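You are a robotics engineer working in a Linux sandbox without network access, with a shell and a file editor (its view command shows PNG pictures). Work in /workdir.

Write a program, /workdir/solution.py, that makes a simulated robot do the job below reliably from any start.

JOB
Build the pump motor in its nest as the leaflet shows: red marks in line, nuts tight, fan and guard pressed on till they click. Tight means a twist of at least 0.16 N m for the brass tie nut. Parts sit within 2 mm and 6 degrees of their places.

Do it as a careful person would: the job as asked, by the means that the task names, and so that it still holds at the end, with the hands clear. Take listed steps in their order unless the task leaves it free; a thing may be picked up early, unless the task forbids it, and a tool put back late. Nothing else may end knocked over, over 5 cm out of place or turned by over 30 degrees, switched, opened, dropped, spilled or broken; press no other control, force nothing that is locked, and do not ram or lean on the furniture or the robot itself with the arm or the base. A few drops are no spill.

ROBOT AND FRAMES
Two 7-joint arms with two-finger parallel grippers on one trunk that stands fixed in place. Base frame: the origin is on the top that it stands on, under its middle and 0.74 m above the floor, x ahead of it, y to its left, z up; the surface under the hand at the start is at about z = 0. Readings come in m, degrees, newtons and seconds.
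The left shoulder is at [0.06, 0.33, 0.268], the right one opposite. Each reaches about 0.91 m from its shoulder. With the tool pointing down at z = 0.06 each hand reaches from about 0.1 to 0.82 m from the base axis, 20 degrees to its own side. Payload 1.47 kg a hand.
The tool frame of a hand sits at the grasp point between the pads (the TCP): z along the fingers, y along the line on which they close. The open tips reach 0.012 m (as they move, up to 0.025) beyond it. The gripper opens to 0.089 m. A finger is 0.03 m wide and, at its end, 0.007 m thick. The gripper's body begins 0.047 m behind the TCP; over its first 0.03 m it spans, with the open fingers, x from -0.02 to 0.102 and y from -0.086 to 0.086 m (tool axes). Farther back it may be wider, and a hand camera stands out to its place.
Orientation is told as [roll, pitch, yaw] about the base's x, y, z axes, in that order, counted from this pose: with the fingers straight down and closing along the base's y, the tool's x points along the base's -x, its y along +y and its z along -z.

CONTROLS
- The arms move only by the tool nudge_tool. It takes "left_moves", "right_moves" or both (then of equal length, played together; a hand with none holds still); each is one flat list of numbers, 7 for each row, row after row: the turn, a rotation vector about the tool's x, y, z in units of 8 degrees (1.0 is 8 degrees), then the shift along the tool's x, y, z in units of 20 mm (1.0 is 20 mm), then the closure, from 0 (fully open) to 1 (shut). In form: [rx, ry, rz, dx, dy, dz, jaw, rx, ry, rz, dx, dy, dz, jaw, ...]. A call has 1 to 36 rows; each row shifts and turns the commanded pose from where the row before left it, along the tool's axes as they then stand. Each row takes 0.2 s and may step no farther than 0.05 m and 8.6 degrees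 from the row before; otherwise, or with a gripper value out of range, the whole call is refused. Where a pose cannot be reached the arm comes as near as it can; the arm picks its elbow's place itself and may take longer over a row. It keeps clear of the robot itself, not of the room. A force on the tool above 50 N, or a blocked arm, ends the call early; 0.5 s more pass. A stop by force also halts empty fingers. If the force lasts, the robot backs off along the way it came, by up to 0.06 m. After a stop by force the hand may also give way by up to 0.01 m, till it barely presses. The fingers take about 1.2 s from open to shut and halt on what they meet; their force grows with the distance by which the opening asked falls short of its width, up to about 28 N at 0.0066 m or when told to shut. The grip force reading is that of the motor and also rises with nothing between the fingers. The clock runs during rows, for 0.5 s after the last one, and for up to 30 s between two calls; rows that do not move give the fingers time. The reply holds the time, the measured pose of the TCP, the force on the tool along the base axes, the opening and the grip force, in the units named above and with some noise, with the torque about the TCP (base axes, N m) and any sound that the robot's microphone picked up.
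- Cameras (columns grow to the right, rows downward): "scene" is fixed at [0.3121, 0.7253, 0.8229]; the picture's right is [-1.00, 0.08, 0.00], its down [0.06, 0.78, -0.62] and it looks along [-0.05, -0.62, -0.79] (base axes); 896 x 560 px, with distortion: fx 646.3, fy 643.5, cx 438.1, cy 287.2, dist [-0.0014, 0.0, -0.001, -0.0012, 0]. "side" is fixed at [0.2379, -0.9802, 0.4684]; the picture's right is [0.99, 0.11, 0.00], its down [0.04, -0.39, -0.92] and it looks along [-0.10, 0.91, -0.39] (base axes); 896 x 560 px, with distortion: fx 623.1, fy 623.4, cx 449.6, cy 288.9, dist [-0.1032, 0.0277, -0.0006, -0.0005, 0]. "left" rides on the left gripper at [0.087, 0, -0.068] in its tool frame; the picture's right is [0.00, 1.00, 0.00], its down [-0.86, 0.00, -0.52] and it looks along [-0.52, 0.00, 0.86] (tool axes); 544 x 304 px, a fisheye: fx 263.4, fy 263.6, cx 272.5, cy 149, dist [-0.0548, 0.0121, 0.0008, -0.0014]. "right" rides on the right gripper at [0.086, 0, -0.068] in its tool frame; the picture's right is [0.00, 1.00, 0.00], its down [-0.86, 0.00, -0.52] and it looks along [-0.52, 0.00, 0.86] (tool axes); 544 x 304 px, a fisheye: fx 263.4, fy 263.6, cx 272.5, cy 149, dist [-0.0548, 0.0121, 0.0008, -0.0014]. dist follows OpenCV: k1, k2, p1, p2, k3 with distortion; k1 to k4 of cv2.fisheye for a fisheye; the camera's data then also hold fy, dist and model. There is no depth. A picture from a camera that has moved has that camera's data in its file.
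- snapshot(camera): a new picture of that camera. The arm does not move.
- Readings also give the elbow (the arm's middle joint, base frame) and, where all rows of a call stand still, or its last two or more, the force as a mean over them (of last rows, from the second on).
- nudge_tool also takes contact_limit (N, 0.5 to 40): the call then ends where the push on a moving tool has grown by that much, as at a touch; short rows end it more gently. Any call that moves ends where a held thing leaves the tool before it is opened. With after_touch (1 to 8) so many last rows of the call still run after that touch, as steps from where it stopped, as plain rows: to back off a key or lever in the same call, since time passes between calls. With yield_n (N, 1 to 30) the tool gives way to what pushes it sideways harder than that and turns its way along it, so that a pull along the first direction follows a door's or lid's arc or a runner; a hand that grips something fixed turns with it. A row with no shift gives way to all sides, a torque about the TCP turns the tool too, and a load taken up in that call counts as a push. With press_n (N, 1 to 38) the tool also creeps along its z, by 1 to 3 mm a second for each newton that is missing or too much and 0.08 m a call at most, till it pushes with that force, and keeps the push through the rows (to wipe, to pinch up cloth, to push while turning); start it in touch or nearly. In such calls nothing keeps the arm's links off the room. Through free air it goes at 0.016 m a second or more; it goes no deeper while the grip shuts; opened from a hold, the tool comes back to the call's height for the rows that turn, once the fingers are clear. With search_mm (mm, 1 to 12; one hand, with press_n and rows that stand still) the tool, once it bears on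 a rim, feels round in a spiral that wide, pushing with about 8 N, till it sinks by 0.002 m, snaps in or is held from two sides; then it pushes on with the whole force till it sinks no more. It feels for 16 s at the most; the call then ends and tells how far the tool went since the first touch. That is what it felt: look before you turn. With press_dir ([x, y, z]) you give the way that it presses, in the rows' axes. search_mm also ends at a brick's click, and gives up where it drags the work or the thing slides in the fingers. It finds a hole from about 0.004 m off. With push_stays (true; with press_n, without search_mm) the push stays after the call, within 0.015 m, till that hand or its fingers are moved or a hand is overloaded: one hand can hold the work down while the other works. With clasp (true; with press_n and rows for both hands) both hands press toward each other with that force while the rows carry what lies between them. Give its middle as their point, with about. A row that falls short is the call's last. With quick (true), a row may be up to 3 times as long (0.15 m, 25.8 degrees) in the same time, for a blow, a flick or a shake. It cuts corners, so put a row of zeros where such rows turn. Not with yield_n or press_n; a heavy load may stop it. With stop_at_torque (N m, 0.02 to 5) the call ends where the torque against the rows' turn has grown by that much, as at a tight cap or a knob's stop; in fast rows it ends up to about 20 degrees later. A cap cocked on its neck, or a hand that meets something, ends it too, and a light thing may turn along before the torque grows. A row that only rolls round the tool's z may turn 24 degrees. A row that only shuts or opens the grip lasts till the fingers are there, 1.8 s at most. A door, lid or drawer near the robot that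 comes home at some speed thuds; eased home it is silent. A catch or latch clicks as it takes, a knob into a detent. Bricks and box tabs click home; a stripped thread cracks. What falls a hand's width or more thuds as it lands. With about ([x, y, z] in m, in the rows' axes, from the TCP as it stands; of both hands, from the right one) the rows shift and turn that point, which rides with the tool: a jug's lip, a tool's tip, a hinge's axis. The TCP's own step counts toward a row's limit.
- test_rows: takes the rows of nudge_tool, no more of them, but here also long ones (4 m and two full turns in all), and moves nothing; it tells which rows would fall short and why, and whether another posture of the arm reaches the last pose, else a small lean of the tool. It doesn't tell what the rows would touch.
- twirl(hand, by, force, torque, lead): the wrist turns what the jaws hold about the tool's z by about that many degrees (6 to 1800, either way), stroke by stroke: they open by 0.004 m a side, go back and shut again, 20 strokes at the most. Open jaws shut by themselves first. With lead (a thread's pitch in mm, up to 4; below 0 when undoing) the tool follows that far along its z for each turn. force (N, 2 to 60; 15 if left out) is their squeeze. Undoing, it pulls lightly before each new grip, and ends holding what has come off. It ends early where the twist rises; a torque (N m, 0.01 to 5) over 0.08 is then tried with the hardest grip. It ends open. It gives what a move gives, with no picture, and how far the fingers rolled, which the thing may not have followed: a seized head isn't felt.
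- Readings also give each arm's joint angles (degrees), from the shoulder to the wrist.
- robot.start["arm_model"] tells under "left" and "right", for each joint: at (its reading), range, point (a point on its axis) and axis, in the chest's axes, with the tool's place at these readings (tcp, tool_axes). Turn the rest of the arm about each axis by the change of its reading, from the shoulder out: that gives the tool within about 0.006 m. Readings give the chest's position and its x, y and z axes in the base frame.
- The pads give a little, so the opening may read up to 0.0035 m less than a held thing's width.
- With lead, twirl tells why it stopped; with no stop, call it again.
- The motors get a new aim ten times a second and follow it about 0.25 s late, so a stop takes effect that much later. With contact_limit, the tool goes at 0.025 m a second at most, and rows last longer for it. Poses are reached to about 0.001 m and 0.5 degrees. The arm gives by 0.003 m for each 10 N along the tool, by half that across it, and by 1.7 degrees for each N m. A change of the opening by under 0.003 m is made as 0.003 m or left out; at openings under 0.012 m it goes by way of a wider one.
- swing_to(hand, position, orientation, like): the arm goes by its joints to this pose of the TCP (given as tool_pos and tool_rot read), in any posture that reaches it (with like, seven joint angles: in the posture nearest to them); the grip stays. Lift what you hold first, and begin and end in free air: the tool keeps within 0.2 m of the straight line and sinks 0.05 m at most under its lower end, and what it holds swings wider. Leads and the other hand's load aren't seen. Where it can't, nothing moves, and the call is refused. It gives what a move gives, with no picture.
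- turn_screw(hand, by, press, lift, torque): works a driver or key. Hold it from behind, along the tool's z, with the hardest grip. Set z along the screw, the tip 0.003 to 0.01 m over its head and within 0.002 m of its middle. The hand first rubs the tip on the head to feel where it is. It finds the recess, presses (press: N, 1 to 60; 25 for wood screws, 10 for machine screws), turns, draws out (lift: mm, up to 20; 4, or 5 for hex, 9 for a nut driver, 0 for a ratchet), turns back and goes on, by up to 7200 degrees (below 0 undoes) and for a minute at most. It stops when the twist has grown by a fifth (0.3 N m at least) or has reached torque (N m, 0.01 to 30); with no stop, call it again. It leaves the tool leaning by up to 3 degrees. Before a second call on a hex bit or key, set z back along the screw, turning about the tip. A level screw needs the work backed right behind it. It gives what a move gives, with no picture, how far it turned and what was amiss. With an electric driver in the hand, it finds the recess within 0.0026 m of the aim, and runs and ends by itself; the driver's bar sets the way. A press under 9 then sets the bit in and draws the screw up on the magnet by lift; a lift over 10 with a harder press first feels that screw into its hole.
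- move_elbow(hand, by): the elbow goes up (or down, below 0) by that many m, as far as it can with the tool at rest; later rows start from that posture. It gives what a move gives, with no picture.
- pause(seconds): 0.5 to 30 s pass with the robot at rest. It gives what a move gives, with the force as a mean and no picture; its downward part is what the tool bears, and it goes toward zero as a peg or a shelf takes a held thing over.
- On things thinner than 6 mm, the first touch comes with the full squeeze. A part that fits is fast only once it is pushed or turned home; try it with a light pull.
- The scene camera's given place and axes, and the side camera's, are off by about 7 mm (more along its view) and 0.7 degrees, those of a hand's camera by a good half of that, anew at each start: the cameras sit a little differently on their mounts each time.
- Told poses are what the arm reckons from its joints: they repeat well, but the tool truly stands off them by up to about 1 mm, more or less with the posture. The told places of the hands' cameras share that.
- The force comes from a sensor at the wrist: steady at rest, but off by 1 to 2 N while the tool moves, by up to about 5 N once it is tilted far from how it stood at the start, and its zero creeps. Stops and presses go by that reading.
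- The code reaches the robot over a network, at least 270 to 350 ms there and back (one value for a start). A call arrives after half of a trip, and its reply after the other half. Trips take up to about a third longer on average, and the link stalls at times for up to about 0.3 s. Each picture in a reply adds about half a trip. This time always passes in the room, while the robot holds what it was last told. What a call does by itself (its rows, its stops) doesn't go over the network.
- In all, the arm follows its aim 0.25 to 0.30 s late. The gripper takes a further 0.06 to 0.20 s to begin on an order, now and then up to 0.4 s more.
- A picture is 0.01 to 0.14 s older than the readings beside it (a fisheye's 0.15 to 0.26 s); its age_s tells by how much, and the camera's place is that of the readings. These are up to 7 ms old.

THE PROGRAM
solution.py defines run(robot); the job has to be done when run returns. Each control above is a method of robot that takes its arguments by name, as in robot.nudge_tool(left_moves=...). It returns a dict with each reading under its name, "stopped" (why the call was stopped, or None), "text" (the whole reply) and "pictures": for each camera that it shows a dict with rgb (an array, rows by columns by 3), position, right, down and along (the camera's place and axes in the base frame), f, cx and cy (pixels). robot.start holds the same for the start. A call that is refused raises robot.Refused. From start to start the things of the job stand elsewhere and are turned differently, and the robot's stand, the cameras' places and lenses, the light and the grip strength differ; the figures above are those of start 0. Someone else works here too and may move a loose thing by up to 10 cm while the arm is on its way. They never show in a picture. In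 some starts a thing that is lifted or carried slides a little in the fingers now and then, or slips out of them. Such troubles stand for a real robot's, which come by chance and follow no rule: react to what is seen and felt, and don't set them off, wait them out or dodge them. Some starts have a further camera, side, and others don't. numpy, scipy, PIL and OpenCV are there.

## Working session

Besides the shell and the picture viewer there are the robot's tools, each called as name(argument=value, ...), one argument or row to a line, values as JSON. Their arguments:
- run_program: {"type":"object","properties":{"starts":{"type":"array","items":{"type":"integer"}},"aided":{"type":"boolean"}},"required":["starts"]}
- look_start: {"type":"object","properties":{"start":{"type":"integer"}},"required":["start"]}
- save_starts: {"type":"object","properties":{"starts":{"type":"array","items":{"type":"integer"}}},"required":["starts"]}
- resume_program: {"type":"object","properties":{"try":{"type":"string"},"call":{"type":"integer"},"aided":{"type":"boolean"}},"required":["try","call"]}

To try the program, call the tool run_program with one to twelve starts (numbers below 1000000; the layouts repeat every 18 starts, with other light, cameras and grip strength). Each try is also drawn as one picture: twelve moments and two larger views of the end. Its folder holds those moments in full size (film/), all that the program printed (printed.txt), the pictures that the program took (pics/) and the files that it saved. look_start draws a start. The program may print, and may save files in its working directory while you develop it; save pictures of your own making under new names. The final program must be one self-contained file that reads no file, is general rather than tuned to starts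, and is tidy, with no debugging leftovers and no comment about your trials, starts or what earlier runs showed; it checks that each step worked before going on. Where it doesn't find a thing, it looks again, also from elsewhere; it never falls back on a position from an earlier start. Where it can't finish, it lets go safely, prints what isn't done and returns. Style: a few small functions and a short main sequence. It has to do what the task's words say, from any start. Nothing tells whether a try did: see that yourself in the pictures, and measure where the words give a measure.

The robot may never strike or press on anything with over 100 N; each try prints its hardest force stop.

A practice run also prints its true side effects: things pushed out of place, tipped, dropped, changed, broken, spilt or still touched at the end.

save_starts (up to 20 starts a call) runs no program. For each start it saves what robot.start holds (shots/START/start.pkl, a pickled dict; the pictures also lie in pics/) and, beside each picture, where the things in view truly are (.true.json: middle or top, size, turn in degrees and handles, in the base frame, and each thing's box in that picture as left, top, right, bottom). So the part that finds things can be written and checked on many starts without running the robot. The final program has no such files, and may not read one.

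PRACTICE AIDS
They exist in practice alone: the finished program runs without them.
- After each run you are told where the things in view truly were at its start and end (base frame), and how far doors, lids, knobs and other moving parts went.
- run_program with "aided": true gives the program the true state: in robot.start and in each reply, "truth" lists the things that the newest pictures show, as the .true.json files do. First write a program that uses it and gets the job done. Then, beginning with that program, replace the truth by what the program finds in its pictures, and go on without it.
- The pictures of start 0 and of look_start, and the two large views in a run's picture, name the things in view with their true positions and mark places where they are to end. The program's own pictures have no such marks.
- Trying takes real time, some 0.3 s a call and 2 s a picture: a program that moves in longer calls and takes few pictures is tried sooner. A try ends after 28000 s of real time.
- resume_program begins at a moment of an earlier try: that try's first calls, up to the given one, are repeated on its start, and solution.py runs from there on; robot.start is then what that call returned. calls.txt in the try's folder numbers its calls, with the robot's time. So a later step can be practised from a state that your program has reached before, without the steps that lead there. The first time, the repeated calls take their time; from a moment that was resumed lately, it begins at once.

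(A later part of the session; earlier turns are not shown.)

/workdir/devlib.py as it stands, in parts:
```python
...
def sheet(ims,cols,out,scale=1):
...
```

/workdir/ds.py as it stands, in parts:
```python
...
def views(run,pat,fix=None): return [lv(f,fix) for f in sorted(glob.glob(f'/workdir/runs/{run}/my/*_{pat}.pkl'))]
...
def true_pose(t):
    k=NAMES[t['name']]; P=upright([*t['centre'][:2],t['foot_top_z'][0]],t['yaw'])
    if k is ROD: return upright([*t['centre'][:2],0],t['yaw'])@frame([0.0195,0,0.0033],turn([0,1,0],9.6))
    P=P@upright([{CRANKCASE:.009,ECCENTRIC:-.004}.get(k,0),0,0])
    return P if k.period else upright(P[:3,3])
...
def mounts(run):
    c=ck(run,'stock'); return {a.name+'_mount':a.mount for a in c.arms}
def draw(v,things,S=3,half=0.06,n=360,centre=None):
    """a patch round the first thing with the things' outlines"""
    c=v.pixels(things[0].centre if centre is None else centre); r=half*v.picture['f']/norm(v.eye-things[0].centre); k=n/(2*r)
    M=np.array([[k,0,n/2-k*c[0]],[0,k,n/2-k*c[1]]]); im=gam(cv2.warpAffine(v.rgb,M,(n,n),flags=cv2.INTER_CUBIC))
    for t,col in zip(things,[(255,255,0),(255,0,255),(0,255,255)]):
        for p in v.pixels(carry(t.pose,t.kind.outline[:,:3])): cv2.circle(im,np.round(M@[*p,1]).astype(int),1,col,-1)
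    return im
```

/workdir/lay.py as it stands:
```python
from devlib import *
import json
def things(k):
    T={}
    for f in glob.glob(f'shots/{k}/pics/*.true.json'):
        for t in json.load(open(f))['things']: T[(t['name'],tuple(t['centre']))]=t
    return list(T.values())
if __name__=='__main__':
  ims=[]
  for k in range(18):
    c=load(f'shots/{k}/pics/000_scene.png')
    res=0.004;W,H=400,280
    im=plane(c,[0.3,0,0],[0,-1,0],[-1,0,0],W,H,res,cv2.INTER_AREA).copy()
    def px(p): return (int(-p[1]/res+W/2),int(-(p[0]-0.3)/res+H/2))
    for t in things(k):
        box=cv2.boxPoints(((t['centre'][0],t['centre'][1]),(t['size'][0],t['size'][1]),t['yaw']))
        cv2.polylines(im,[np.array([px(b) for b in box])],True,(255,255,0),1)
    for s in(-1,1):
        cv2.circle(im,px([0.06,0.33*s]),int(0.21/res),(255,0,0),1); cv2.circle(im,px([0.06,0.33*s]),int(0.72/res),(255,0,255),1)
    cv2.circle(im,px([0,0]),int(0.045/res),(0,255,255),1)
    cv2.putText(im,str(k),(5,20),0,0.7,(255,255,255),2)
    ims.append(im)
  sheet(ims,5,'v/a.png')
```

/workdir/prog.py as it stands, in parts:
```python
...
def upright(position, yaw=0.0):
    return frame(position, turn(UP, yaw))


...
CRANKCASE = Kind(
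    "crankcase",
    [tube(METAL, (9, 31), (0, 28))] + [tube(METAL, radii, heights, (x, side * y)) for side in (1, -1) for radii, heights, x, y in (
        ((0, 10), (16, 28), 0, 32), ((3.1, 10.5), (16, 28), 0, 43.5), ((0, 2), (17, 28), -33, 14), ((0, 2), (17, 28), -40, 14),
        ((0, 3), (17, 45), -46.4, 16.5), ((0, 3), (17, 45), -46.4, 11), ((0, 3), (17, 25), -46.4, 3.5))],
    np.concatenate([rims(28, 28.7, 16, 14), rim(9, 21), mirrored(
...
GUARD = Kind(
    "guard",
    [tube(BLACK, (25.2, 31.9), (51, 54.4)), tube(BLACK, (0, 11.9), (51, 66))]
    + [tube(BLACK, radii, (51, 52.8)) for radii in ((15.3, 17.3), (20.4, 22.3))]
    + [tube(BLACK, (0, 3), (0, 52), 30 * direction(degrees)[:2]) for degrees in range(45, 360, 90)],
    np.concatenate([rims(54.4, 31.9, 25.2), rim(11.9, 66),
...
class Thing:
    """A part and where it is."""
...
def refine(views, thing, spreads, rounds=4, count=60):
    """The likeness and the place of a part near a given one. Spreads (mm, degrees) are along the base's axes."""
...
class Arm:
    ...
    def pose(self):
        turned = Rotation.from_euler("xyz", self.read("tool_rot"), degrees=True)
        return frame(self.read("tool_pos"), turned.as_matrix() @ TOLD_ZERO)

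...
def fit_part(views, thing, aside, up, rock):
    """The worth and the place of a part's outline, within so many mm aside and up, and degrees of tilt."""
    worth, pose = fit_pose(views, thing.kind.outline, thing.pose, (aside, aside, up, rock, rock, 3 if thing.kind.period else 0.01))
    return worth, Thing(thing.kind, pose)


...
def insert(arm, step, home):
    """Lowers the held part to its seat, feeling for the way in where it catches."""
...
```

```bash
cd /workdir; cat src/p8*; cat wrap.py; cat ds.py; cat ed.py; cat ev.sh; cat dev.py
```

```text
# ---------------------------------------------------------------- handling parts

NUT_TORQUE = 0.24


def enter(cell, way):
    """Brings a hand to the first pose of a way, if it can follow all of it."""
    if not (cell.goto(way.arm, way.gate, way.joints) and way.arm.can_follow([*way.poses, way.goal])):
        return False
    way.arm.descend(way.poses[:1])
    return True


def reach_over(cell, thing, step):
    """Brings an open hand high over a part."""
    for _ in range(12):
        taking = next(takings(cell, thing, step), None)
        if taking is None:
            break
        taking.way.arm.open_to(approach_gap(thing.kind))
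        if enter(cell, taking.way):
            return taking
        cell.spoilt.append((taking.way.arm, taking.way.goal))
    raise Trouble(f"no hand can get at the {thing.kind.name}")


def take(cell, thing, step):
    """Grips a part and lifts it."""
    taking = reach_over(cell, thing, step)
    arm, kind, planned, bend = taking.way.arm, thing.kind, taking.way.goal, taking.way.poses[-1]
    views = [cell.screen(arm.look(), thing)]
    thing = confirm(cell, thing, judge(views, taking.thing))
    arm.descend([bend])
    views.append(cell.screen(arm.look(), thing))
    thing = confirm(cell, thing, measure(views, thing))
    pose = (fit_part(views[1:], thing, 2, 0.2, 0.05)[1] if thing.plain else thing).pose @ taking.grasp
    if norm(pose[:3, 3] - planned[:3, 3]) > 8 * MM or np.abs(pose - planned).max() > 0.15 or thing.plain != taking.thing.plain:
        raise Mishap(f"the {kind.name} lies otherwise than it seemed")
    back = bend[:3, 3] - planned[:3, 3]
    arm.way = [point + pose[:3, 3] - planned[:3, 3] for point in [bend[:3, 3], *arm.way]]
    if not arm.move(shifted(pose, back * 0.01 / norm(back)), 5 * MM, contact_limit=5)["stopped"]:
        arm.move(pose, 2.5 * MM, contact_limit=5)
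    if arm.off(pose) < 3 * MM:
        arm.grip()
    if not -4 * MM < arm.gap - kind.width * MM < 3 * MM:
        cell.spoilt.append((arm, pose))
        arm.open_to(approach_gap(kind))
        raise Mishap(f"the fingers didn't close on the {kind.name}")
    held = inv(arm.pose) @ pose @ inv(taking.grasp)
    held[1, 3] = inv(taking.grasp)[1, 3]
    cell.things.remove(thing)
    arm.held = Thing(kind, held)
    arm.withdraw()
    return taking


def set_aside(cell, arm, step):
    """Sets the held part down on a bare spot."""
    for way, thing in itertools.islice(puttings(cell, arm, step), 8):
        arm.withdraw()
        if enter(cell, way):
            cell.screen(arm.look())
            if cell.crowding(thing.balls) == 0:
                break
    else:
        raise Trouble(f"there is no bare spot for the {arm.held.kind.name}")
    arm.descend([way.poses[-1], shifted(way.goal, 0.014 * UP)])
    for _ in range(2):
        if arm.pose[2, 3] > way.goal[2, 3] + 2.5 * MM:
            arm.move(shifted(way.goal, -5 * MM * UP), 0.8 * MM, contact_limit=3)
    arm.open_to(approach_gap(thing.kind))
    if thing.plain:
        cell.things.append(thing.levelled)
    else:
        cell.lost.append(thing)
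    arm.withdraw()


def line_up(cell, arm, step):
    """Brings the held part over its seat and measures both. Returns the tool's pose with the part home."""
    way = next((way for way in itertools.islice(fittings(cell, step, arm, arm.held), 4) if enter(cell, way)), None)
    if way is None:
        raise Mishap(f"the {arm.name} hand can't bring the {step.kind.name} over the motor")
    place, views = inv(cell.motor) @ way.goal @ arm.held.pose, [arm.look()]
    arm.descend(way.poses[1:])
    views.append(arm.look())
    load, slid = sight_load(views, arm.load)
    moved, arm.held = np.abs(load.balls - arm.load.balls).max(), Thing(step.kind, inv(arm.pose) @ load.pose)
    if slid and moved > 4 * MM:
        raise Mishap(f"the {step.kind.name} slid in the fingers")
    first, second = (sight_motor(cell, view, arm.held)[1] for view in views)
    cell.motor = upright((first + second)[:3, 3] * [0.5, 0.5, 0], yaw_of(first + second))
    return cell.motor @ place @ inv(arm.held.pose)


def insert(arm, step, home):
    """Lowers the held part to its seat, feeling for the way in where it catches."""
    def at(height):
        return shifted(home, (height - step.place[2]) * MM * UP)

    def short():
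        return (arm.pose[2, 3] - home[2, 3]) / MM - step.drop

    hover, deepest = arm.pose[2, 3], step.place[2] + step.drop - 4
    arm.way.insert(0, np.r_[home[:2, 3], hover])
    for height, row in ((step.entry + 6, 5), (step.entry + 4, 2), (step.entry - 6, 1), (deepest, 1.2)):
        if height >= deepest and arm.move(at(height), row * MM, rest=2, contact_limit=4)["stopped"]:
            break
    if short() > 1.5:
        arm.nudge(arm.still(3), press_n=8, search_mm=3)
        arm.way[0][:2] = arm.pose[:2, 3]
    if short() > 2.5:
        raise Mishap(f"the {step.kind.name} stuck {short():.0f} mm short of its seat")


def tighten(cell, arm, home):
    """Runs the held nut down its stud till it is tight."""
    nut, arm.held = arm.load, None
    for _ in range(5):
        reply = cell.call("twirl", hand=arm.name, by=1800, force=15, torque=NUT_TORQUE, lead=1.0)
        if reply["stopped"]:
            break
    arm.open_to(arm.gap)


def clicked(arm, travel, force):
    return "snap" in arm.rise(-travel, 0.5 * MM, contact_limit=force)["text"]


def press_on(arm, kind):
    """Presses the held part on till it clicks: in the grip, or else with the fingertips on its top."""
    top = arm.load.position[2] + kind.height
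    if clicked(arm, 0.011, 27):
        return
    arm.open_to(kind.width * MM + 0.006)
    arm.rise(top + 0.012 + tip_reach(0.014) - arm.pose[2, 3], 0.01)
    arm.open_to(0.014)
    arm.rise(-0.008, 0.002, contact_limit=4)
    if not clicked(arm, 0.015, 35):
        raise Trouble(f"the {kind.name} doesn't click")


def fit(cell, step):
    """Brings a part home and makes it fast. Tells whether it could be taken for that."""
    taking = take(cell, whereabouts(cell, step.kind), step)
    arm = taking.way.arm
    if taking.rank != DIRECT:
        return False
    home = line_up(cell, arm, step)
    insert(arm, step, home)
    if step.kind is NUT:
        tighten(cell, arm, home)
    elif step.kind in (FAN, GUARD):
        press_on(arm, step.kind)
    if arm.held:
        arm.open_to(step.kind.width * MM + 0.006)
    arm.withdraw(but=1)
    if not seated(cell, arm.look(), step):
        raise Trouble(f"the {step.kind.name} doesn't sit right")
    cell.built.append(Thing(step.kind, cell.motor @ step.seat))
    arm.withdraw()
    return True


def lay_flat(cell, step):
    """Takes up a part that leans on something else. Tells whether it lies flat."""
    thing = whereabouts(cell, step.kind)
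    return thing.aslant < 12 or not take(cell, thing, step)


def free_hands(cell, step):
    """Brings the hands up and sets down what they hold."""
    for arm in cell.arms:
        arm.withdraw()
        if arm.held:
            set_aside(cell, arm, step)


def persist(cell, action, step):
    """Repeats an action till it has worked."""
    for _ in range(14):
        try:
            free_hands(cell, step)
            if action(cell, step):
                return
        except (Mishap, cell.robot.Refused) as mishap:
            print(f"Trying again: {mishap}.")
    raise Trouble(f"the {step.kind.name} can't be handled")


def take_stock(cell):
    """Finds every part, the tall ones first, and lays flat those that lean on something."""
    survey = list(filter(None, (cell.look_at(spot, 0.145) for spot in carry(cell.nest, SURVEY))))
    for step in sorted(STEPS, key=lambda step: -step.kind.height):
        thing = locate(cell, step.kind, survey)
        persist(cell, lay_flat, step)
        for view in survey:
            view.hide(filling(thing.cylinders))
        if thing not in cell.things:
            survey += filter(None, [cell.look_at(thing.centre)])


def clear_hands(cell):
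    """Sets down what is still held and parks the arms."""
    try:
        free_hands(cell, STEPS[min(len(cell.built), len(STEPS) - 1)])
        for arm in cell.arms if cell.motor is not None else ():
            arm.parked = arm.parked or any(cell.travel(arm, *spot) for spot in cell.parkings(arm))
    except (Mishap, Trouble, cell.robot.Refused) as trouble:
        print(f"The hands are not clear: {trouble}.")


def run(robot):
    cell = Cell(robot)
    try:
        find_nest(cell)
        calibrate_cameras(cell)
        take_stock(cell)
        for step in STEPS:
            persist(cell, fit, step)
        print("The pump motor is built.")
    except (Trouble, Mishap, robot.Refused) as trouble:
        print(f"Stopped: {trouble}. Not fitted: {', '.join(step.kind.name for step in STEPS[len(cell.built):])}.")
    clear_hands(cell)
"""development wrapper: logs what prog.py does, with the truth beside it when aided"""
import os,sys,time,json,pickle,traceback,numpy as np
import prog
from prog import *
from dev import Spy,number
from ds import NAMES,true_pose
KINDS={k.name:k for k in NAMES.values()}
class P(pickle.Pickler):
    def persistent_id(s,o): return o.name if isinstance(o,Kind) else None
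class U(pickle.Unpickler):
    def persistent_load(s,i): return KINDS[i]
def short(k): return k.name.replace('-sealed bearing','').split()[-1][:5]
def save(cell,name):
    spy,rd=cell.robot,cell.reading; cell.robot=cell.reading=None
    P(open(f'my/ck_{name}.pkl','wb')).dump((spy.n,cell)); cell.robot,cell.reading=spy,rd; spy.say(f'== {name} at call {spy.n} cpu {time.process_time():.0f}')
def patch(spy,cell,soft=()):
    say=spy.say; known={}
    def err(t):
        if t is None: return ''
        s=f'{short(t.kind)} [{t.position[0]*1e3:.1f} {t.position[1]*1e3:.1f} {t.position[2]*1e3:.1f}] y{yaw_of(t.pose):.0f} t{tilt_of(t.pose):.0f}'
        T=[x for x in spy.seen if NAMES.get(x['name']) is t.kind]
        if not T: return s
        x=min(T,key=lambda x:apart(x['centre'],t.centre)); Q=true_pose(x); d=(t.position-Q[:3,3])*1e3
        return s+f" ERR {d[0]:.1f},{d[1]:.1f},{d[2]:.1f}"+(f" y{wrap(yaw_of(t.pose)-yaw_of(Q),t.kind.period):.1f}" if t.kind.period else '')+(f" truetilt {x['tilt']} c{x['centre']}" if x['tilt']>2 and not(t.kind is ROD and x['tilt']<12) else '')
    def hook(name,before=None,after=None):
        f=getattr(prog,name)
        def g(*a,**k):
            if before: before(*a,**k)
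            r=f(*a,**k)
            if after:
                o=after(r,*a,**k)
                if o is not None: return o
            return r
        setattr(prog,name,g)
    def tag(s): spy.tag=s.replace(' ','')
    hook('calibrate_cameras',lambda c:(say('nest',c.nest[:2,3].round(3),round(yaw_of(c.nest)),'leaflet',c.leaflet[:2,3].round(3),round(yaw_of(c.leaflet))),tag('cal')))
    hook('calibrate',after=lambda r,V,N:say('CAL',len(V),r[1][:2,3].round(4),round(yaw_of(r[1]),1),round(r[2],2)))
    hook('take_stock',lambda c:(save(c,'stock'),tag('survey')))
    hook('inspect',lambda c,k,s:tag('insp'+short(k)),lambda r,c,k,s:say('INSPECT',short(k),s[:2].round(3),f'{r[0]:.2f}',err(r[1])))
    hook('locate',after=lambda r,*a:say('LOCATED',err(r)))
    hook('confirm',lambda c,t,f:say('CONFIRM',f'{f[0]:.2f}',err(f[1])))
    hook('take',lambda c,t,s:tag('take'+short(t.kind)),lambda r,c,t,s:say('TAKEN',r.way.arm.name,err(r.way.arm.load)))
    hook('reach_over',after=lambda r,c,t,s:say('OVER',short(t.kind),r.way.arm.name,'rank',r.rank,'lean',round(lean_of(r.way.goal[2,:3])),'heading',round(yaw_of(r.way.goal)),'crowd',round(c.crowding(moved_balls(r.way.goal,hand_shape(approach_gap(t.kind)))),2)))
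    hook('set_aside',lambda c,a,s:tag('aside'+short(s.kind)))
    hook('line_up',lambda c,a,s:tag('line'+short(s.kind)))
    hook('sight_load',after=lambda r,V,l:say('LOAD',r[1],((r[0].position-l.position)*1e3).round(1),err(r[0])))
    hook('sight_motor',after=lambda r,c,v,h=None:say('MOTOR',f'{r[0]:.2f}',((r[1]-c.motor)[:2,3]*1e3).round(1),round(yaw_of(r[1])-yaw_of(c.motor),1)))
    hook('insert',lambda a,s,h:(tag('seat'+short(s.kind)),say('HOME',(h[:3,3]*1e3).round(1))) and None)
    def after_seated(r,c,v,s):
        out=[]
        for t in spy.seen:
            if t['name'] in NAMES and apart(t['centre'],c.motor[:3,3])<0.06:
                q=carry(inv(c.motor),true_pose(t)[:3,3] if t['name']!='piston rod' else t['centre'])*1e3
                out.append(f"{short(NAMES[t['name']])} {q[0]:.1f},{q[1]:.1f} z{t['foot_top_z'][0]*1e3:.0f} y{wrap(t['yaw']-yaw_of(c.motor)):.0f} t{t['tilt']}")
        say('SEATED',short(s.kind),r,'TRUE','; '.join(out))
        if 'seated' in soft: return True
    hook('seated',after=after_seated)
    hook('persist',lambda c,a,s:save(c,f's{STEPS.index(s)}') if a is prog.fit else None)
    hook('clear_hands',lambda c:save(c,'end'))
    def pr(*a): say('PRINT',*a); print(*a)
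    prog.print=pr
def main(robot,soft=(),steps=None):
    name='new'
    if robot.start['clock']>0:
        name=json.load(open('/workdir/resume.json'))[str(number())]
        n,cell=U(open(name,'rb')).load(); spy=cell.robot=Spy(robot,n); cell.reading=robot.start
    else:
        spy=Spy(robot); cell=Cell(spy)
    patch(spy,cell,soft)
    try:
        if name=='new': prog.find_nest(cell); prog.calibrate_cameras(cell)
        if name=='new' or 'stock' in name: prog.take_stock(cell)
        for step in STEPS[len(cell.built):steps]: prog.persist(cell,prog.fit,step)
        prog.print('built')
    except (Trouble,Mishap,robot.Refused) as t: prog.print('STOPPED',t,len(cell.built))
    except Exception: spy.say(traceback.format_exc()); raise
    prog.clear_hands(cell)
from prog import *
import pickle,glob
from types import SimpleNamespace
from devlib import sheet
from lay import things
np.set_printoptions(precision=4,suppress=True,linewidth=200)
def lv(f,fix=None):
    d=pickle.load(open(f,'rb')); h=d['camera']; r=d['read']
    if h in('left','right'):
        tool=frame(r[h+'_tool_pos'],Rotation.from_euler('xyz',r[h+'_tool_rot'],degrees=True).as_matrix()@TOLD_ZERO)
        v=View(d['picture'],SimpleNamespace(mount=fix[h+'_mount'] if fix and h+'_mount' in fix else inv(tool)@told_place(d['picture'])@(np.eye(4) if fix is None else fix[h]),pose=tool,gap=r[h+'_finger_gap'],name=h))
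    else: v=View(d['picture'])
    v.hand=h; v.tag=d['tag']; v.truth=d['truth']; v.file=f
    return v
def views(run,pat,fix=None): return [lv(f,fix) for f in sorted(glob.glob(f'/workdir/runs/{run}/my/*_{pat}.pkl'))]
def gam(im,g=0.7): return (255*(np.clip(im,0,255)/255)**g).astype(np.uint8)
def patch(v,P,half,n=240):
    a=np.array(P)-v.eye; a/=np.linalg.norm(a); r=v.pose[:3,0]-a*(a@v.pose[:3,0]); r/=np.linalg.norm(r); d=np.cross(a,r)
    s=np.linspace(-half,half,n); pts=np.array(P)+s[None,:,None]*r+s[:,None,None]*d
    return gam(sample(v.rgb,v.pixels(pts),cv2.INTER_CUBIC))
NAMES={'end shield':SHIELD,'black-sealed bearing':BEARING,'small stator':STATOR,'small rotor':ROTOR,'brass spacer':SPACER,'flanged crankcase':CRANKCASE,'weighted eccentric':ECCENTRIC,'red-sealed bearing':RED_BEARING,'piston rod':ROD,'blue collar':COLLAR,'brass tie nut':NUT,'white fan':FAN,'four-legged guard':GUARD}
def true_pose(t):
    k=NAMES[t['name']]; P=upright([*t['centre'][:2],t['foot_top_z'][0]],t['yaw'])
    if k is ROD: return upright([*t['centre'][:2],0],t['yaw'])@frame([0.0195,0,0.0033],turn([0,1,0],9.6))
    P=P@upright([{CRANKCASE:.009,ECCENTRIC:-.004}.get(k,0),0,0])
    return P if k.period else upright(P[:3,3])
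RUNS=['010_start%d'%k for k in (18,20,22,25,29,31,32,33,34)]
def cal(run): return pickle.load(open(f'/workdir/runs/{run}/cal.pkl','rb'))
def parts(k,N): return [t for t in things(k%18) if t['name'] in NAMES and apart(t['centre'],N[:3,3])<0.75]

def ck(run,name):
    import wrap
    return wrap.U(open(f'/workdir/runs/{run}/my/ck_{name}.pkl','rb')).load()[1]
def mounts(run):
    c=ck(run,'stock'); return {a.name+'_mount':a.mount for a in c.arms}
def draw(v,things,S=3,half=0.06,n=360,centre=None):
    """a patch round the first thing with the things' outlines"""
    c=v.pixels(things[0].centre if centre is None else centre); r=half*v.picture['f']/norm(v.eye-things[0].centre); k=n/(2*r)
    M=np.array([[k,0,n/2-k*c[0]],[0,k,n/2-k*c[1]]]); im=gam(cv2.warpAffine(v.rgb,M,(n,n),flags=cv2.INTER_CUBIC))
    for t,col in zip(things,[(255,255,0),(255,0,255),(0,255,255)]):
        for p in v.pixels(carry(t.pose,t.kind.outline[:,:3])): cv2.circle(im,np.round(M@[*p,1]).astype(int),1,col,-1)
    return im
def sub(f,a,b):
    f='/workdir/src/'+[x for x in __import__('os').listdir('/workdir/src') if x.startswith(f)][0]
    s=open(f).read(); assert s.count(a)==1,(f,s.count(a),a); open(f,'w').write(s.replace(a,b,1))
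def between(f,a,b,new):
    f='/workdir/src/'+[x for x in __import__('os').listdir('/workdir/src') if x.startswith(f)][0]
    s=open(f).read(); i=s.index(a); j=s.index(b,i) if b else len(s); open(f,'w').write(s[:i]+new+s[j:])
# usage: ev.sh run [from [to]]   events only
if [ -n "$2" ]; then sed -n "/^== $2 at/,/^== ${3:-zzz} at/p" runs/$1/log.txt; else cat runs/$1/log.txt; fi | grep -v '^[0-9]' | cut -c1-${W:-200}
import os, json, time, pickle, numpy as np
from PIL import Image
np.set_printoptions(precision=4,suppress=True,linewidth=200)
def number(): return int(os.getcwd().split('start')[-1].split('_')[0])
class Spy:
    """logs calls and saves each snapshot with camera data, readings and truth"""
    def __init__(s,robot,n=0):
        s.robot=robot; s.start=robot.start; s.Refused=robot.Refused; s.last=robot.start; s.n=n; s.tag=''
        s.note(robot.start); os.makedirs('my',exist_ok=True); s.log=open('log.txt','w')
        pickle.dump(robot.start,open('my/start.pkl','wb'))
    def note(s,r):
        s.seen=r.get('truth') or getattr(s,'seen',[])
    def say(s,*a,**k): print(*a,file=s.log,flush=True)
    def __getattr__(s,name):
        if name.startswith('__'): raise AttributeError(name)
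        def call(**kw):
            try: r=getattr(s.robot,name)(**kw)
            except s.Refused as e:
                s.say(f'- {name} REFUSED',str(e)[:200],{k:np.round(v,3).tolist() for k,v in kw.items() if k in('position','like')}); raise
            s.n+=1; s.note(r)
            if name=='snapshot':
                pic=r['pictures'][kw['camera']]
                d=dict(picture=pic,camera=kw['camera'],read={k:v for k,v in s.last.items() if k not in('pictures','text','arm_model','truth')},truth=r.get('truth'),tag=s.tag)
                pickle.dump(d,open(f'my/{s.n:04d}_{s.tag}.pkl','wb')); s.say(f'{s.n} snap {kw["camera"]} {s.tag}')
            elif name=='test_rows': s.say(f'{s.n} test',r['text'][:200])
            else:
                s.last=r; h=kw.get('hand') or ('left' if 'left_moves' in kw else 'right')
                opt=' '.join(f'{k[:7]}={np.round(v,4).tolist() if not isinstance(v,(str,bool)) else v}' for k,v in kw.items() if k not in('hand','left_moves','right_moves','position','orientation','like'))
                known=('clock','left_','right_','chest','left joints','right joints','truth')
                extra=[l for l in r['text'].split('\n') if not l.startswith(known)]
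                f=lambda v:' '.join(map(str,v))
                s.say(f"{s.n} {r['clock']} {name[:5]} {h[0]} {opt} p[{f(np.round(np.array(r[h+'_tool_pos'])*1000,1))}] r[{f(r[h+'_tool_rot'])}] F[{f(r.get(h+'_mean force',r[h+'_wrist_force']))}] g{r[h+'_finger_gap']*1000:.1f}",
                      'q[%s]'%f(np.round(r[h+'_joint angles']).astype(int)) if name=='swing_to' else '',' | '.join(extra)[:420])
            return r
        return call
def save(cell,name):
    spy=cell.robot; cell.robot=None; rd=cell.reading; cell.reading=None
    pickle.dump((spy.n,cell),open(f'my/ck_{name}.pkl','wb')); cell.robot=spy; cell.reading=rd; spy.say(f'== {name} at call {spy.n}')
def resume(robot):
    """resume.json: {start number: checkpoint file}"""
    if robot.start['clock']==0: return None
    n,cell=pickle.load(open(json.load(open('/workdir/resume.json'))[str(number())],'rb'))
    cell.robot=Spy(robot,n); cell.reading=robot.start
    return cell
```

```bash
cd /workdir; nproc; ls runs | tail -5; sh ev.sh 016_start0 | cut -c1-170 | head -120
```

```text
2
014_start0
015_start0
016_start0
016_start4
016_start7
nest [0.275 0.045] -2 leaflet [0.597 0.133] 15
CAL 6 [0.2556 0.0395] 0.9 0.79
CAL 6 [0.2549 0.0404] 0.0 0.79
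== stock at call 42 cpu 5
- swing_to REFUSED it found no way there; nothing moved {'position': [0.36, -0.33, 0.38], 'like': [0.045, -33.25, 0.0, 121.996, -0.004, 91.254, 0.023]}
- swing_to REFUSED it found no way there; nothing moved {'position': [0.342, -0.227, 0.38], 'like': [20.045, -33.25, 0.0, 121.996, -0.004, 91.254, 0.023]}
- swing_to REFUSED it found no way there; nothing moved {'position': [0.36, -0.33, 0.38], 'like': [0.045, -33.25, 0.0, 121.996, -0.004, 91.254, 0.023]}
- swing_to REFUSED it found no way there; nothing moved {'position': [0.342, -0.227, 0.38], 'like': [20.045, -33.25, 0.0, 121.996, -0.004, 91.254, 0.023]}
- swing_to REFUSED it found no way there; nothing moved {'position': [0.29, -0.137, 0.38], 'like': [40.045, -33.25, 0.0, 121.996, -0.004, 91.254, 0.023]}
- swing_to REFUSED it found no way there; nothing moved {'position': [0.36, -0.33, 0.38], 'like': [0.045, -33.25, 0.0, 121.996, -0.004, 91.254, 0.023]}
INSPECT rotor [0.346 0.12 ] 1.67 rotor [348.9 119.2 0.0] y-0 t0 ERR -0.1,0.2,0.0
LOCATED rotor [348.9 119.2 0.0] y-0 t0 ERR -0.1,0.2,0.0
INSPECT shiel [0.269 0.191] 1.25 shiel [269.2 192.4 -0.0] y0 t0 ERR 0.2,0.4,-0.0 y0.4
LOCATED shiel [269.2 192.4 -0.0] y0 t0 ERR 0.2,0.4,-0.0 y0.4
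INSPECT guard [0.116 0.194] 1.27 guard [115.8 196.0 0.0] y69 t0 ERR -0.2,-0.0,0.0 y0.1
LOCATED guard [115.8 196.0 0.0] y69 t0 ERR -0.2,-0.0,0.0 y0.1
INSPECT stato [0.409 0.413] 1.40 stato [408.2 412.2 -0.1] y-0 t0 ERR 0.2,0.2,-0.1
LOCATED stato [408.2 412.2 -0.1] y-0 t0 ERR 0.2,0.2,-0.1
INSPECT crank [0.107 0.075] 1.43 crank [106.7 76.3 0.1] y98 t0 ERR -0.5,0.2,0.1 y179.8
LOCATED crank [106.7 76.3 0.1] y98 t0 ERR -0.5,0.2,0.1 y179.8
INSPECT rod [ 0.162 -0.471] 1.41 rod [163.1 -469.9 3.3] y-143 t10 ERR 0.7,0.9,0.0 y-0.5
LOCATED rod [163.1 -469.9 3.3] y-143 t10 ERR 0.7,0.9,0.0 y-0.5
INSPECT eccen [ 0.268 -0.413] 1.74 eccen [267.8 -411.7 -0.0] y167 t0 ERR -0.1,0.2,-0.0 y-0.3
LOCATED eccen [267.8 -411.7 -0.0] y167 t0 ERR -0.1,0.2,-0.0 y-0.3
INSPECT space [0.171 0.381] 1.62 space [167.4 384.0 0.0] y0 t0 ERR -0.6,-0.0,0.0
LOCATED space [167.4 384.0 0.0] y0 t0 ERR -0.6,-0.0,0.0
INSPECT nut [ 0.133 -0.105] 1.79 nut [134.0 -105.5 -0.0] y0 t0 ERR -0.0,-0.5,-0.0
LOCATED nut [134.0 -105.5 -0.0] y0 t0 ERR -0.0,-0.5,-0.0
- swing_to REFUSED it found no way there; nothing moved {'position': [0.033, -0.155, 0.143], 'like': [90.616, -1.535, 0.0, 148.976, -17.295, 1.126, 17.833]}
- swing_to REFUSED it found no way there; nothing moved {'position': [0.054, -0.158, 0.144], 'like': [89.701, -0.393, 0.0, 140.765, 48.874, 19.545, -74.015]}
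- swing_to REFUSED it found no way there; nothing moved {'position': [0.033, -0.151, 0.204], 'like': [93.123, -11.075, 0.0, 145.243, -5.281, 16.656, 7.794]}
INSPECT nut [ 0.033 -0.243] 1.78 nut [31.5 -240.1 -0.0] y-0 t0 ERR 0.5,-0.1,-0.0
LOCATED nut [31.5 -240.1 -0.0] y-0 t0 ERR 0.5,-0.1,-0.0
INSPECT fan [ 0.379 -0.003] 1.62 fan [380.5 -3.3 -0.0] y0 t0 ERR 0.5,-0.3,-0.0
LOCATED fan [380.5 -3.3 -0.0] y0 t0 ERR 0.5,-0.3,-0.0
INSPECT colla [ 0.327 -0.167] 1.80 colla [327.4 -167.5 -0.0] y-0 t0 ERR 0.4,0.5,-0.0
LOCATED colla [327.4 -167.5 -0.0] y-0 t0 ERR 0.4,0.5,-0.0
INSPECT black [0.225 0.32 ] 1.84 black [226.8 321.0 0.0] y0 t0 ERR 0.8,1.0,0.0
LOCATED black [226.8 321.0 0.0] y0 t0 ERR 0.8,1.0,0.0
INSPECT black [0.314 0.335] 1.84 black [314.4 335.1 0.0] y0 t0 ERR 0.4,1.1,0.0
LOCATED black [314.4 335.1 0.0] y0 t0 ERR 0.4,1.1,0.0
INSPECT red [ 0.235 -0.261] 1.40 red [235.5 -261.2 0.0] y0 t0 ERR 0.5,-0.2,0.0
LOCATED red [235.5 -261.2 0.0] y0 t0 ERR 0.5,-0.2,0.0
== s0 at call 150 cpu 30
OVER shiel left rank 0 lean 0 heading -90 crowd 0.0
CONFIRM 1.23 shiel [269.4 191.8 -0.1] y1 t0 ERR 0.4,-0.2,-0.1 y1.4
CONFIRM 1.18 shiel [269.5 191.7 0.0] y2 t0 ERR 0.5,-0.3,0.0 y1.5
TAKEN left shiel [269.1 192.2 140.7] y2 t0 ERR 0.1,0.2,-0.3 y1.6
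LOAD False [ 0.4 -0.3  0.2] shiel [255.0 39.8 42.9] y90 t0 ERR 1.0,-0.2,-0.1 y0.6
MOTOR 0.76 [0.8 0.1] 0.9
MOTOR 0.39 [ 0.7 -0.9] 0.2
HOME [254.8  40.3  41. ]
MOTOR 0.66 [1.  0.1] 0.9
SEATED shiel True TRUE shiel -0.1,-1.6 z10 y-1 t0
== s1 at call 181 cpu 31
OVER black left rank 0 lean 0 heading 0 crowd 0.0
CONFIRM 1.72 black [314.1 334.7 0.1] y0 t0 ERR 0.1,0.7,0.1
CONFIRM 1.70 black [314.2 334.4 -0.1] y0 t0 ERR 0.2,0.4,-0.1
TAKEN left black [314.4 334.5 132.4] y0 t0 ERR 0.4,0.5,0.4
LOAD False [-0.7 -0.5  0.1] black [254.4 40.1 109.9] y0 t0 ERR 0.4,-0.9,-0.1
MOTOR 0.66 [-0.7  1.4] 0.2
MOTOR 0.48 [-0.9  0.6] 0.3
HOME [255.4  41.5  50.4]
MOTOR 0.66 [ 0.7 -1.5] 0.1
SEATED black True TRUE shiel 1.9,0.1 z10 y-1 t0; black 1.9,0.1 z21 y-130 t0
== s2 at call 212 cpu 31
OVER stato left rank 0 lean 0 heading 0 crowd 0.0
CONFIRM 0.91 stato [408.7 412.5 -0.1] y-0 t0 ERR 0.7,0.5,-0.1
CONFIRM 0.80 stato [408.2 412.1 -0.0] y-0 t0 ERR 0.2,0.1,-0.0
TAKEN left stato [408.2 412.9 132.7] y0 t0 ERR -0.8,0.9,0.7
LOAD True [-8.5 -0.5 -2.2] stato [246.8 39.9 106.8] y1 t0 ERR -8.2,-0.1,-2.2
PRINT Trying again: the stator slid in the fingers.
OVER stato right rank 0 lean 0 heading 37 crowd 0.0
CONFIRM 0.87 stato [396.0 -105.1 -0.0] y-53 t0 ERR 1.0,1.9,-0.0
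CONFIRM 0.87 stato [394.8 -106.5 0.1] y-53 t0 ERR -0.2,0.5,0.1
PRINT Trying again: the stator lies otherwise than it seemed.
OVER stato right rank 0 lean 0 heading 37 crowd 0.04
CONFIRM 0.80 stato [394.8 -106.7 0.1] y-53 t0 ERR -0.2,0.3,0.1
CONFIRM 0.81 stato [394.9 -106.7 0.2] y-53 t0 ERR -0.1,0.3,0.2
TAKEN right stato [395.5 -106.8 132.5] y-53 t0 ERR -0.5,0.2,0.5
LOAD True [-9.3 -0.5 -2.6] stato [244.6 40.5 106.7] y-89 t1 ERR -9.4,-0.5,-2.3
PRINT Trying again: the stator slid in the fingers.
OVER stato right rank 0 lean 0 heading 48 crowd 0.0
CONFIRM 0.90 stato [276.6 -92.2 -0.0] y-42 t0 ERR -0.4,0.8,-0.0
CONFIRM 0.92 stato [276.4 -92.5 -0.1] y-42 t0 ERR -0.6,0.5,-0.1
PRINT Trying again: the stator lies otherwise than it seemed.
OVER stato right rank 0 lean 0 heading 48 crowd 0.03
CONFIRM 0.87 stato [276.7 -92.3 -0.2] y-42 t0 ERR -0.3,0.7,-0.2
CONFIRM 0.88 stato [276.4 -92.5 -0.1] y-42 t0 ERR -0.6,0.5,-0.1
TAKEN right stato [277.9 -92.8 132.8] y-42 t0 ERR -0.1,0.2,-0.2
LOAD True [-8.9  0.4 -1.7] stato [246.0 41.6 107.5] y-89 t0 ERR -9.0,0.6,-1.5
PRINT Trying again: the stator slid in the fingers.
OVER stato right rank 0 lean 0 heading 38 crowd 0.0
CONFIRM 0.89 stato [367.9 -94.4 -0.0] y-52 t0 ERR -0.1,0.6,-0.0
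CONFIRM 0.90 stato [367.4 -94.6 0.0] y-52 t0 ERR -0.6,0.4,0.0
PRINT Trying again: the stator lies otherwise than it seemed.
OVER stato right rank 0 lean 0 heading 38 crowd 0.06
CONFIRM 0.80 stato [367.4 -94.7 0.0] y-52 t0 ERR -0.6,0.3,0.0
CONFIRM 0.82 stato [367.2 -94.7 0.1] y-52 t0 ERR -0.8,0.3,0.1
TAKEN right stato [367.3 -95.1 133.7] y-52 t0 ERR 0.3,-0.1,0.7
LOAD False [-0.9  0.4  0. ] stato [253.6 41.5 109.5] y-89 t0 ERR -1.4,0.5,0.5
MOTOR 0.68 [-0.2 -1.5] -0.8
MOTOR 0.56 [-0.6 -1.7] -0.5
HOME [255.1  39.   60.1]
MOTOR 0.42 [0.7 2. ] 0.8
SEATED stato True TRUE shiel -1.7,1.6 z10 y1 t0; black -1.7,0.6 z21 y-128 t0; stato -1.7,1.6 z18 y-6 t0
== s3 at call 382 cpu 34
OVER rotor right rank 0 lean 0 heading 60 crowd 0.0
CONFIRM 1.48 rotor [349.1 119.9 0.0] y-0 t0 ERR 0.1,0.9,0.0
CONFIRM 1.39 rotor [348.8 119.4 0.1] y-0 t0 ERR -0.2,0.4,0.1
TAKEN right rotor [348.0 118.6 132.3] y0 t0 ERR 0.0,0.6,0.3
LOAD False [-0.2 -0.1 -0.1] rotor [253.9 39.1 109.4] y0 t0 ERR -1.1,0.1,0.4
MOTOR 0.46 [1.2 1.7] 0.9
MOTOR 0.53 [0.8 2.2] 0.9
HOME [255.7  41.3 125.9]
MOTOR 0.46 [-0.1  0.3] -0.1
SEATED rotor True TRUE shiel 0.3,0.6 z10 y-0 t0; black 0.3,0.6 z21 y-129 t0; stato 0.3,0.6 z18 y-7 t0; rotor 0.3,0.6 z17 y-154 t0
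== s4 at call 413 cpu 35
OVER space left rank 1 lean -30 heading 15 crowd 0.0
CONFIRM 1.65 space [168.1 385.1 -0.0] y0 t0 ERR 0.1,1.1,-0.0
```

```bash
cd /workdir; sh ev.sh 016_start4 | grep -v "^MOTOR\|^HOME" | cut -c1-170 | head -90;  sh ev.sh 016_start7 | grep -i "ecc\|crank\|guard\|PRINT"| cut -c1-170 | head -50
```

```text
nest [0.215 0.09 ] 0 leaflet [0.545 0.096] 16
CAL 6 [0.205  0.0895] 0.6 0.8
CAL 6 [0.2051 0.0895] -0.2 0.77
== stock at call 43 cpu 6
- swing_to REFUSED it found no way there; nothing moved {'position': [0.29, -0.137, 0.38], 'like': [40.034, -33.224, 0.0, 121.942, -0.002, 91.284, 0.013]}
- swing_to REFUSED it found no way there; nothing moved {'position': [0.342, -0.227, 0.38], 'like': [20.034, -33.224, 0.0, 121.942, -0.002, 91.284, 0.013]}
- swing_to REFUSED it found no way there; nothing moved {'position': [0.29, -0.137, 0.38], 'like': [40.034, -33.224, 0.0, 121.942, -0.002, 91.284, 0.013]}
INSPECT rotor [0.307 0.34 ] 1.62 rotor [308.3 339.4 -0.1] y0 t0 ERR 0.3,-0.6,-0.1
LOCATED rotor [308.3 339.4 -0.1] y0 t0 ERR 0.3,-0.6,-0.1
INSPECT shiel [0.341 0.566] 1.25 shiel [341.4 565.7 0.1] y173 t0 ERR 0.4,0.7,0.1 y1.1
LOCATED shiel [341.4 565.7 0.1] y173 t0 ERR 0.4,0.7,0.1 y1.1
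INSPECT guard [0.014 0.178] 1.27 guard [11.4 178.7 0.1] y37 t0 ERR -0.6,-0.3,0.1 y0.2
LOCATED guard [11.4 178.7 0.1] y37 t0 ERR -0.6,-0.3,0.1 y0.2
INSPECT stato [0.234 0.313] 1.49 stato [235.0 313.5 -0.1] y-0 t0 ERR 0.0,-0.5,-0.1
LOCATED stato [235.0 313.5 -0.1] y-0 t0 ERR 0.0,-0.5,-0.1
INSPECT crank [ 0.041 -0.123] 1.43 crank [42.0 -122.2 0.1] y-27 t0 ERR -1.0,-0.3,0.1 y-179.8
LOCATED crank [42.0 -122.2 0.1] y-27 t0 ERR -1.0,-0.3,0.1 y-179.8
INSPECT rod [ 0.286 -0.3  ] 1.39 rod [282.5 -300.3 3.5] y10 t10 ERR -1.7,-1.7,0.2 y-0.0
LOCATED rod [282.5 -300.3 3.5] y10 t10 ERR -1.7,-1.7,0.2 y-0.0
INSPECT eccen [ 0.263 -0.268] 0.97 eccen [257.9 -333.5 38.9] y-105 t107 ERR 66.9,-362.9,43.9 y15.0 truetilt 27 c[0.189, 0.026, 0.015]
INSPECT eccen [ 0.322 -0.028] 0.52 eccen [318.5 -39.5 9.9] y79 t30 ERR 127.5,-68.9,14.9 y-161.0 truetilt 27 c[0.189, 0.026, 0.015]
LOCATED eccen [257.9 -333.5 38.9] y-105 t107 ERR 66.9,-362.9,43.9 y15.0 truetilt 27 c[0.189, 0.026, 0.015]
OVER eccen left rank 2 lean 17 heading -92 crowd 0.97
CONFIRM 0.72 eccen [256.1 -328.8 38.9] y-95 t107 ERR 65.1,-358.3,43.9 y25.0 truetilt 27 c[0.189, 0.026, 0.015]
CONFIRM 0.64 eccen [253.8 -328.3 38.9] y-87 t107 ERR 62.8,-357.8,43.9 y32.7 truetilt 27 c[0.189, 0.026, 0.015]
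PRINT Trying again: the eccentric lies otherwise than it seemed.
PRINT STOPPED no hand can get at the eccentric 0
== end at call 146 cpu 35
INSPECT guard [0.427 0.043] 1.21 guard [426.7 43.5 0.2] y1 t0 ERR -0.3,0.5,0.2 y37.8
LOCATED guard [426.7 43.5 0.2] y1 t0 ERR -0.3,0.5,0.2 y37.8
INSPECT crank [ 0.421 -0.289] 1.50 crank [421.0 -289.3 -0.0] y-146 t0 ERR -0.4,-0.4,-0.0 y-179.7
LOCATED crank [421.0 -289.3 -0.0] y-146 t0 ERR -0.4,-0.4,-0.0 y-179.7
INSPECT eccen [ 0.388 -0.094] 0.79 eccen [373.6 -6.2 21.0] y87 t90 ERR 81.0,217.5,30.0 y-68.4 truetilt 36 c[0.289, -0.222, 0.015]
INSPECT eccen [ 0.2  -0.06] 0.77 eccen [204.5 -54.7 16.6] y-9 t81 ERR -88.1,169.0,25.6 y-163.9 truetilt 36 c[0.289, -0.222, 0.015]
INSPECT eccen [ 0.291 -0.225] 1.08 eccen [292.9 -219.2 6.7] y156 t36 ERR 0.3,4.5,15.7 y1.4 truetilt 36 c[0.289, -0.222, 0.015]
LOCATED eccen [292.9 -219.2 6.7] y156 t36 ERR 0.3,4.5,15.7 y1.4 truetilt 36 c[0.289, -0.222, 0.015]
OVER eccen right rank 1 lean 26 heading 92 crowd 0.11
CONFIRM 1.34 eccen [293.2 -219.2 7.2] y157 t36 ERR 0.6,4.4,16.2 y1.8 truetilt 36 c[0.289, -0.222, 0.015]
CONFIRM 1.18 eccen [293.3 -219.0 7.4] y157 t36 ERR 0.7,4.7,16.4 y2.2 truetilt 36 c[0.289, -0.222, 0.015]
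TAKEN right eccen [294.0 -218.9 142.7] y157 t36 ERR 0.4,4.8,15.7 y2.1 truetilt 36 c[0.29, -0.222, 0.15]
PRINT Trying again: the stator is not where it was.
PRINT Trying again: the stator slid in the fingers.
PRINT Trying again: the stator is not where it was.
PRINT Trying again: the stator slid in the fingers.
PRINT Trying again: the stator lies otherwise than it seemed.
PRINT Trying again: the stator slid in the fingers.
PRINT Trying again: the stator lies otherwise than it seemed.
PRINT Trying again: the stator slid in the fingers.
PRINT Trying again: the stator is not where it was.
PRINT Trying again: the stator slid in the fingers.
PRINT Trying again: the stator is not where it was.
OVER crank right rank 0 lean 0 heading -56 crowd 0.17
CONFIRM 1.47 crank [421.0 -290.1 0.1] y-146 t0 ERR -0.4,-1.1,0.1 y-179.7
CONFIRM 1.39 crank [421.0 -290.0 0.4] y-146 t0 ERR -0.5,-1.0,0.4 y-179.8
PRINT Trying again: the fingers didn't close on the crankcase.
OVER crank right rank 0 lean 0 heading 124 crowd 0.17
CONFIRM 1.41 crank [419.5 -288.7 0.3] y-143 t0 ERR -0.7,0.9,0.3 y179.7
CONFIRM 1.36 crank [419.6 -288.8 -0.1] y-143 t0 ERR -0.6,0.8,-0.1 y179.7
PRINT Trying again: the fingers didn't close on the crankcase.
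OVER crank right rank 0 lean 0 heading -53 crowd 0.24
CONFIRM 1.42 crank [420.0 -290.1 0.1] y-145 t0 ERR 0.6,-0.3,0.1 y-179.5
CONFIRM 1.38 crank [419.9 -290.4 0.1] y-145 t0 ERR 0.5,-0.5,0.1 y-179.6
PRINT Trying again: the fingers didn't close on the crankcase.
OVER crank left rank 1 lean 5 heading -55 crowd 0.25
CONFIRM 1.40 crank [419.7 -290.2 0.3] y-145 t0 ERR 0.4,-0.5,0.3 y179.1
CONFIRM 1.31 crank [419.8 -290.1 0.2] y-145 t0 ERR 0.5,-0.4,0.2 y179.1
PRINT Trying again: the fingers didn't close on the crankcase.
OVER crank left rank 1 lean -10 heading 125 crowd 0.26
CONFIRM 1.42 crank [418.2 -290.0 -0.1] y-145 t0 ERR -1.2,-0.2,-0.1 y179.7
CONFIRM 1.34 crank [418.3 -290.3 -0.3] y-145 t0 ERR -1.1,-0.5,-0.3 y179.7
PRINT Trying again: the fingers didn't close on the crankcase.
OVER crank right rank 1 lean 35 heading -55 crowd 0.14
CONFIRM 1.38 crank [417.7 -292.9 -0.2] y-151 t0 ERR -0.2,-0.2,-0.2 y179.9
CONFIRM 1.37 crank [417.6 -293.0 0.1] y-151 t0 ERR -0.2,-0.3,0.1 y179.9
PRINT Trying again: the fingers didn't close on the crankcase.
OVER crank right rank 0 lean 0 heading -61 crowd 0.21
CONFIRM 1.44 crank [417.5 -294.8 0.1] y-154 t0 ERR 0.4,-0.8,0.1 y179.7
CONFIRM 1.38 crank [417.4 -294.8 0.3] y-154 t0 ERR 0.3,-0.8,0.3 y179.7
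```

```bash
cd /workdir; cat > /tmp/a.py <<'E'
import sys; sys.path.insert(0,'/workdir')
from ds import *
ims=[]
for run in ('016_start0','016_start4','016_start7'):
    for tag,k,nm in (('inspcrank',CRANKCASE,'flanged crankcase'),('inspguard',GUARD,'four-legged guard')):
        v=views(run,tag,mounts(run))[0]
        t=[x for x in v.truth if x['name']==nm][0]
        T=Thing(k,true_pose(t))
        res=[]
        for d in (range(0,360,180) if k is CRANKCASE else (0,45)):
            th=Thing(k,T.pose@upright([0,0,0],d))
            a,th2=refine([v],th,(1,1,0,0,0,2),3); w,th3=fit_part([v],th2,2,.2,.05)
            res.append(f'{d}: alike {a:.2f} worth {w:.2f}')
        print(run,tag,res)
        ims.append(draw(v,[T]))
sheet(ims,3) if False else None
import devlib,inspect as I
print(I.signature(devlib.sheet))
devlib.sheet(ims)
E
python /tmp/a.py
```

```text
016_start0 inspcrank ['0: alike 0.69 worth 0.74', '180: alike 0.68 worth 0.68']
016_start0 inspguard ['0: alike 0.66 worth 0.57', '45: alike 0.66 worth 0.49']
016_start4 inspcrank ['0: alike 0.72 worth 0.73', '180: alike 0.71 worth 0.68']
016_start4 inspguard ['0: alike 0.56 worth 0.63', '45: alike 0.59 worth 0.56']
016_start7 inspcrank ['0: alike 0.63 worth 0.78', '180: alike 0.71 worth 0.73']
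016_start7 inspguard ['0: alike 0.69 worth 0.62', '45: alike 0.65 worth 0.53']
(ims, cols, out, scale=1)Traceback (most recent call last):
  File "/tmp/a.py", line 19, in <module>
    devlib.sheet(ims)
    ~~~~~~~~~~~~^^^^^
TypeError: sheet() missing 2 required positional arguments: 'cols' and 'out'
```

```bash
cd /workdir; sed -i "s#^devlib.sheet(ims)#devlib.sheet(ims,2,'v/a.png')#" /tmp/a.py; python /tmp/a.py >/dev/null
```

```text
(no output)
```

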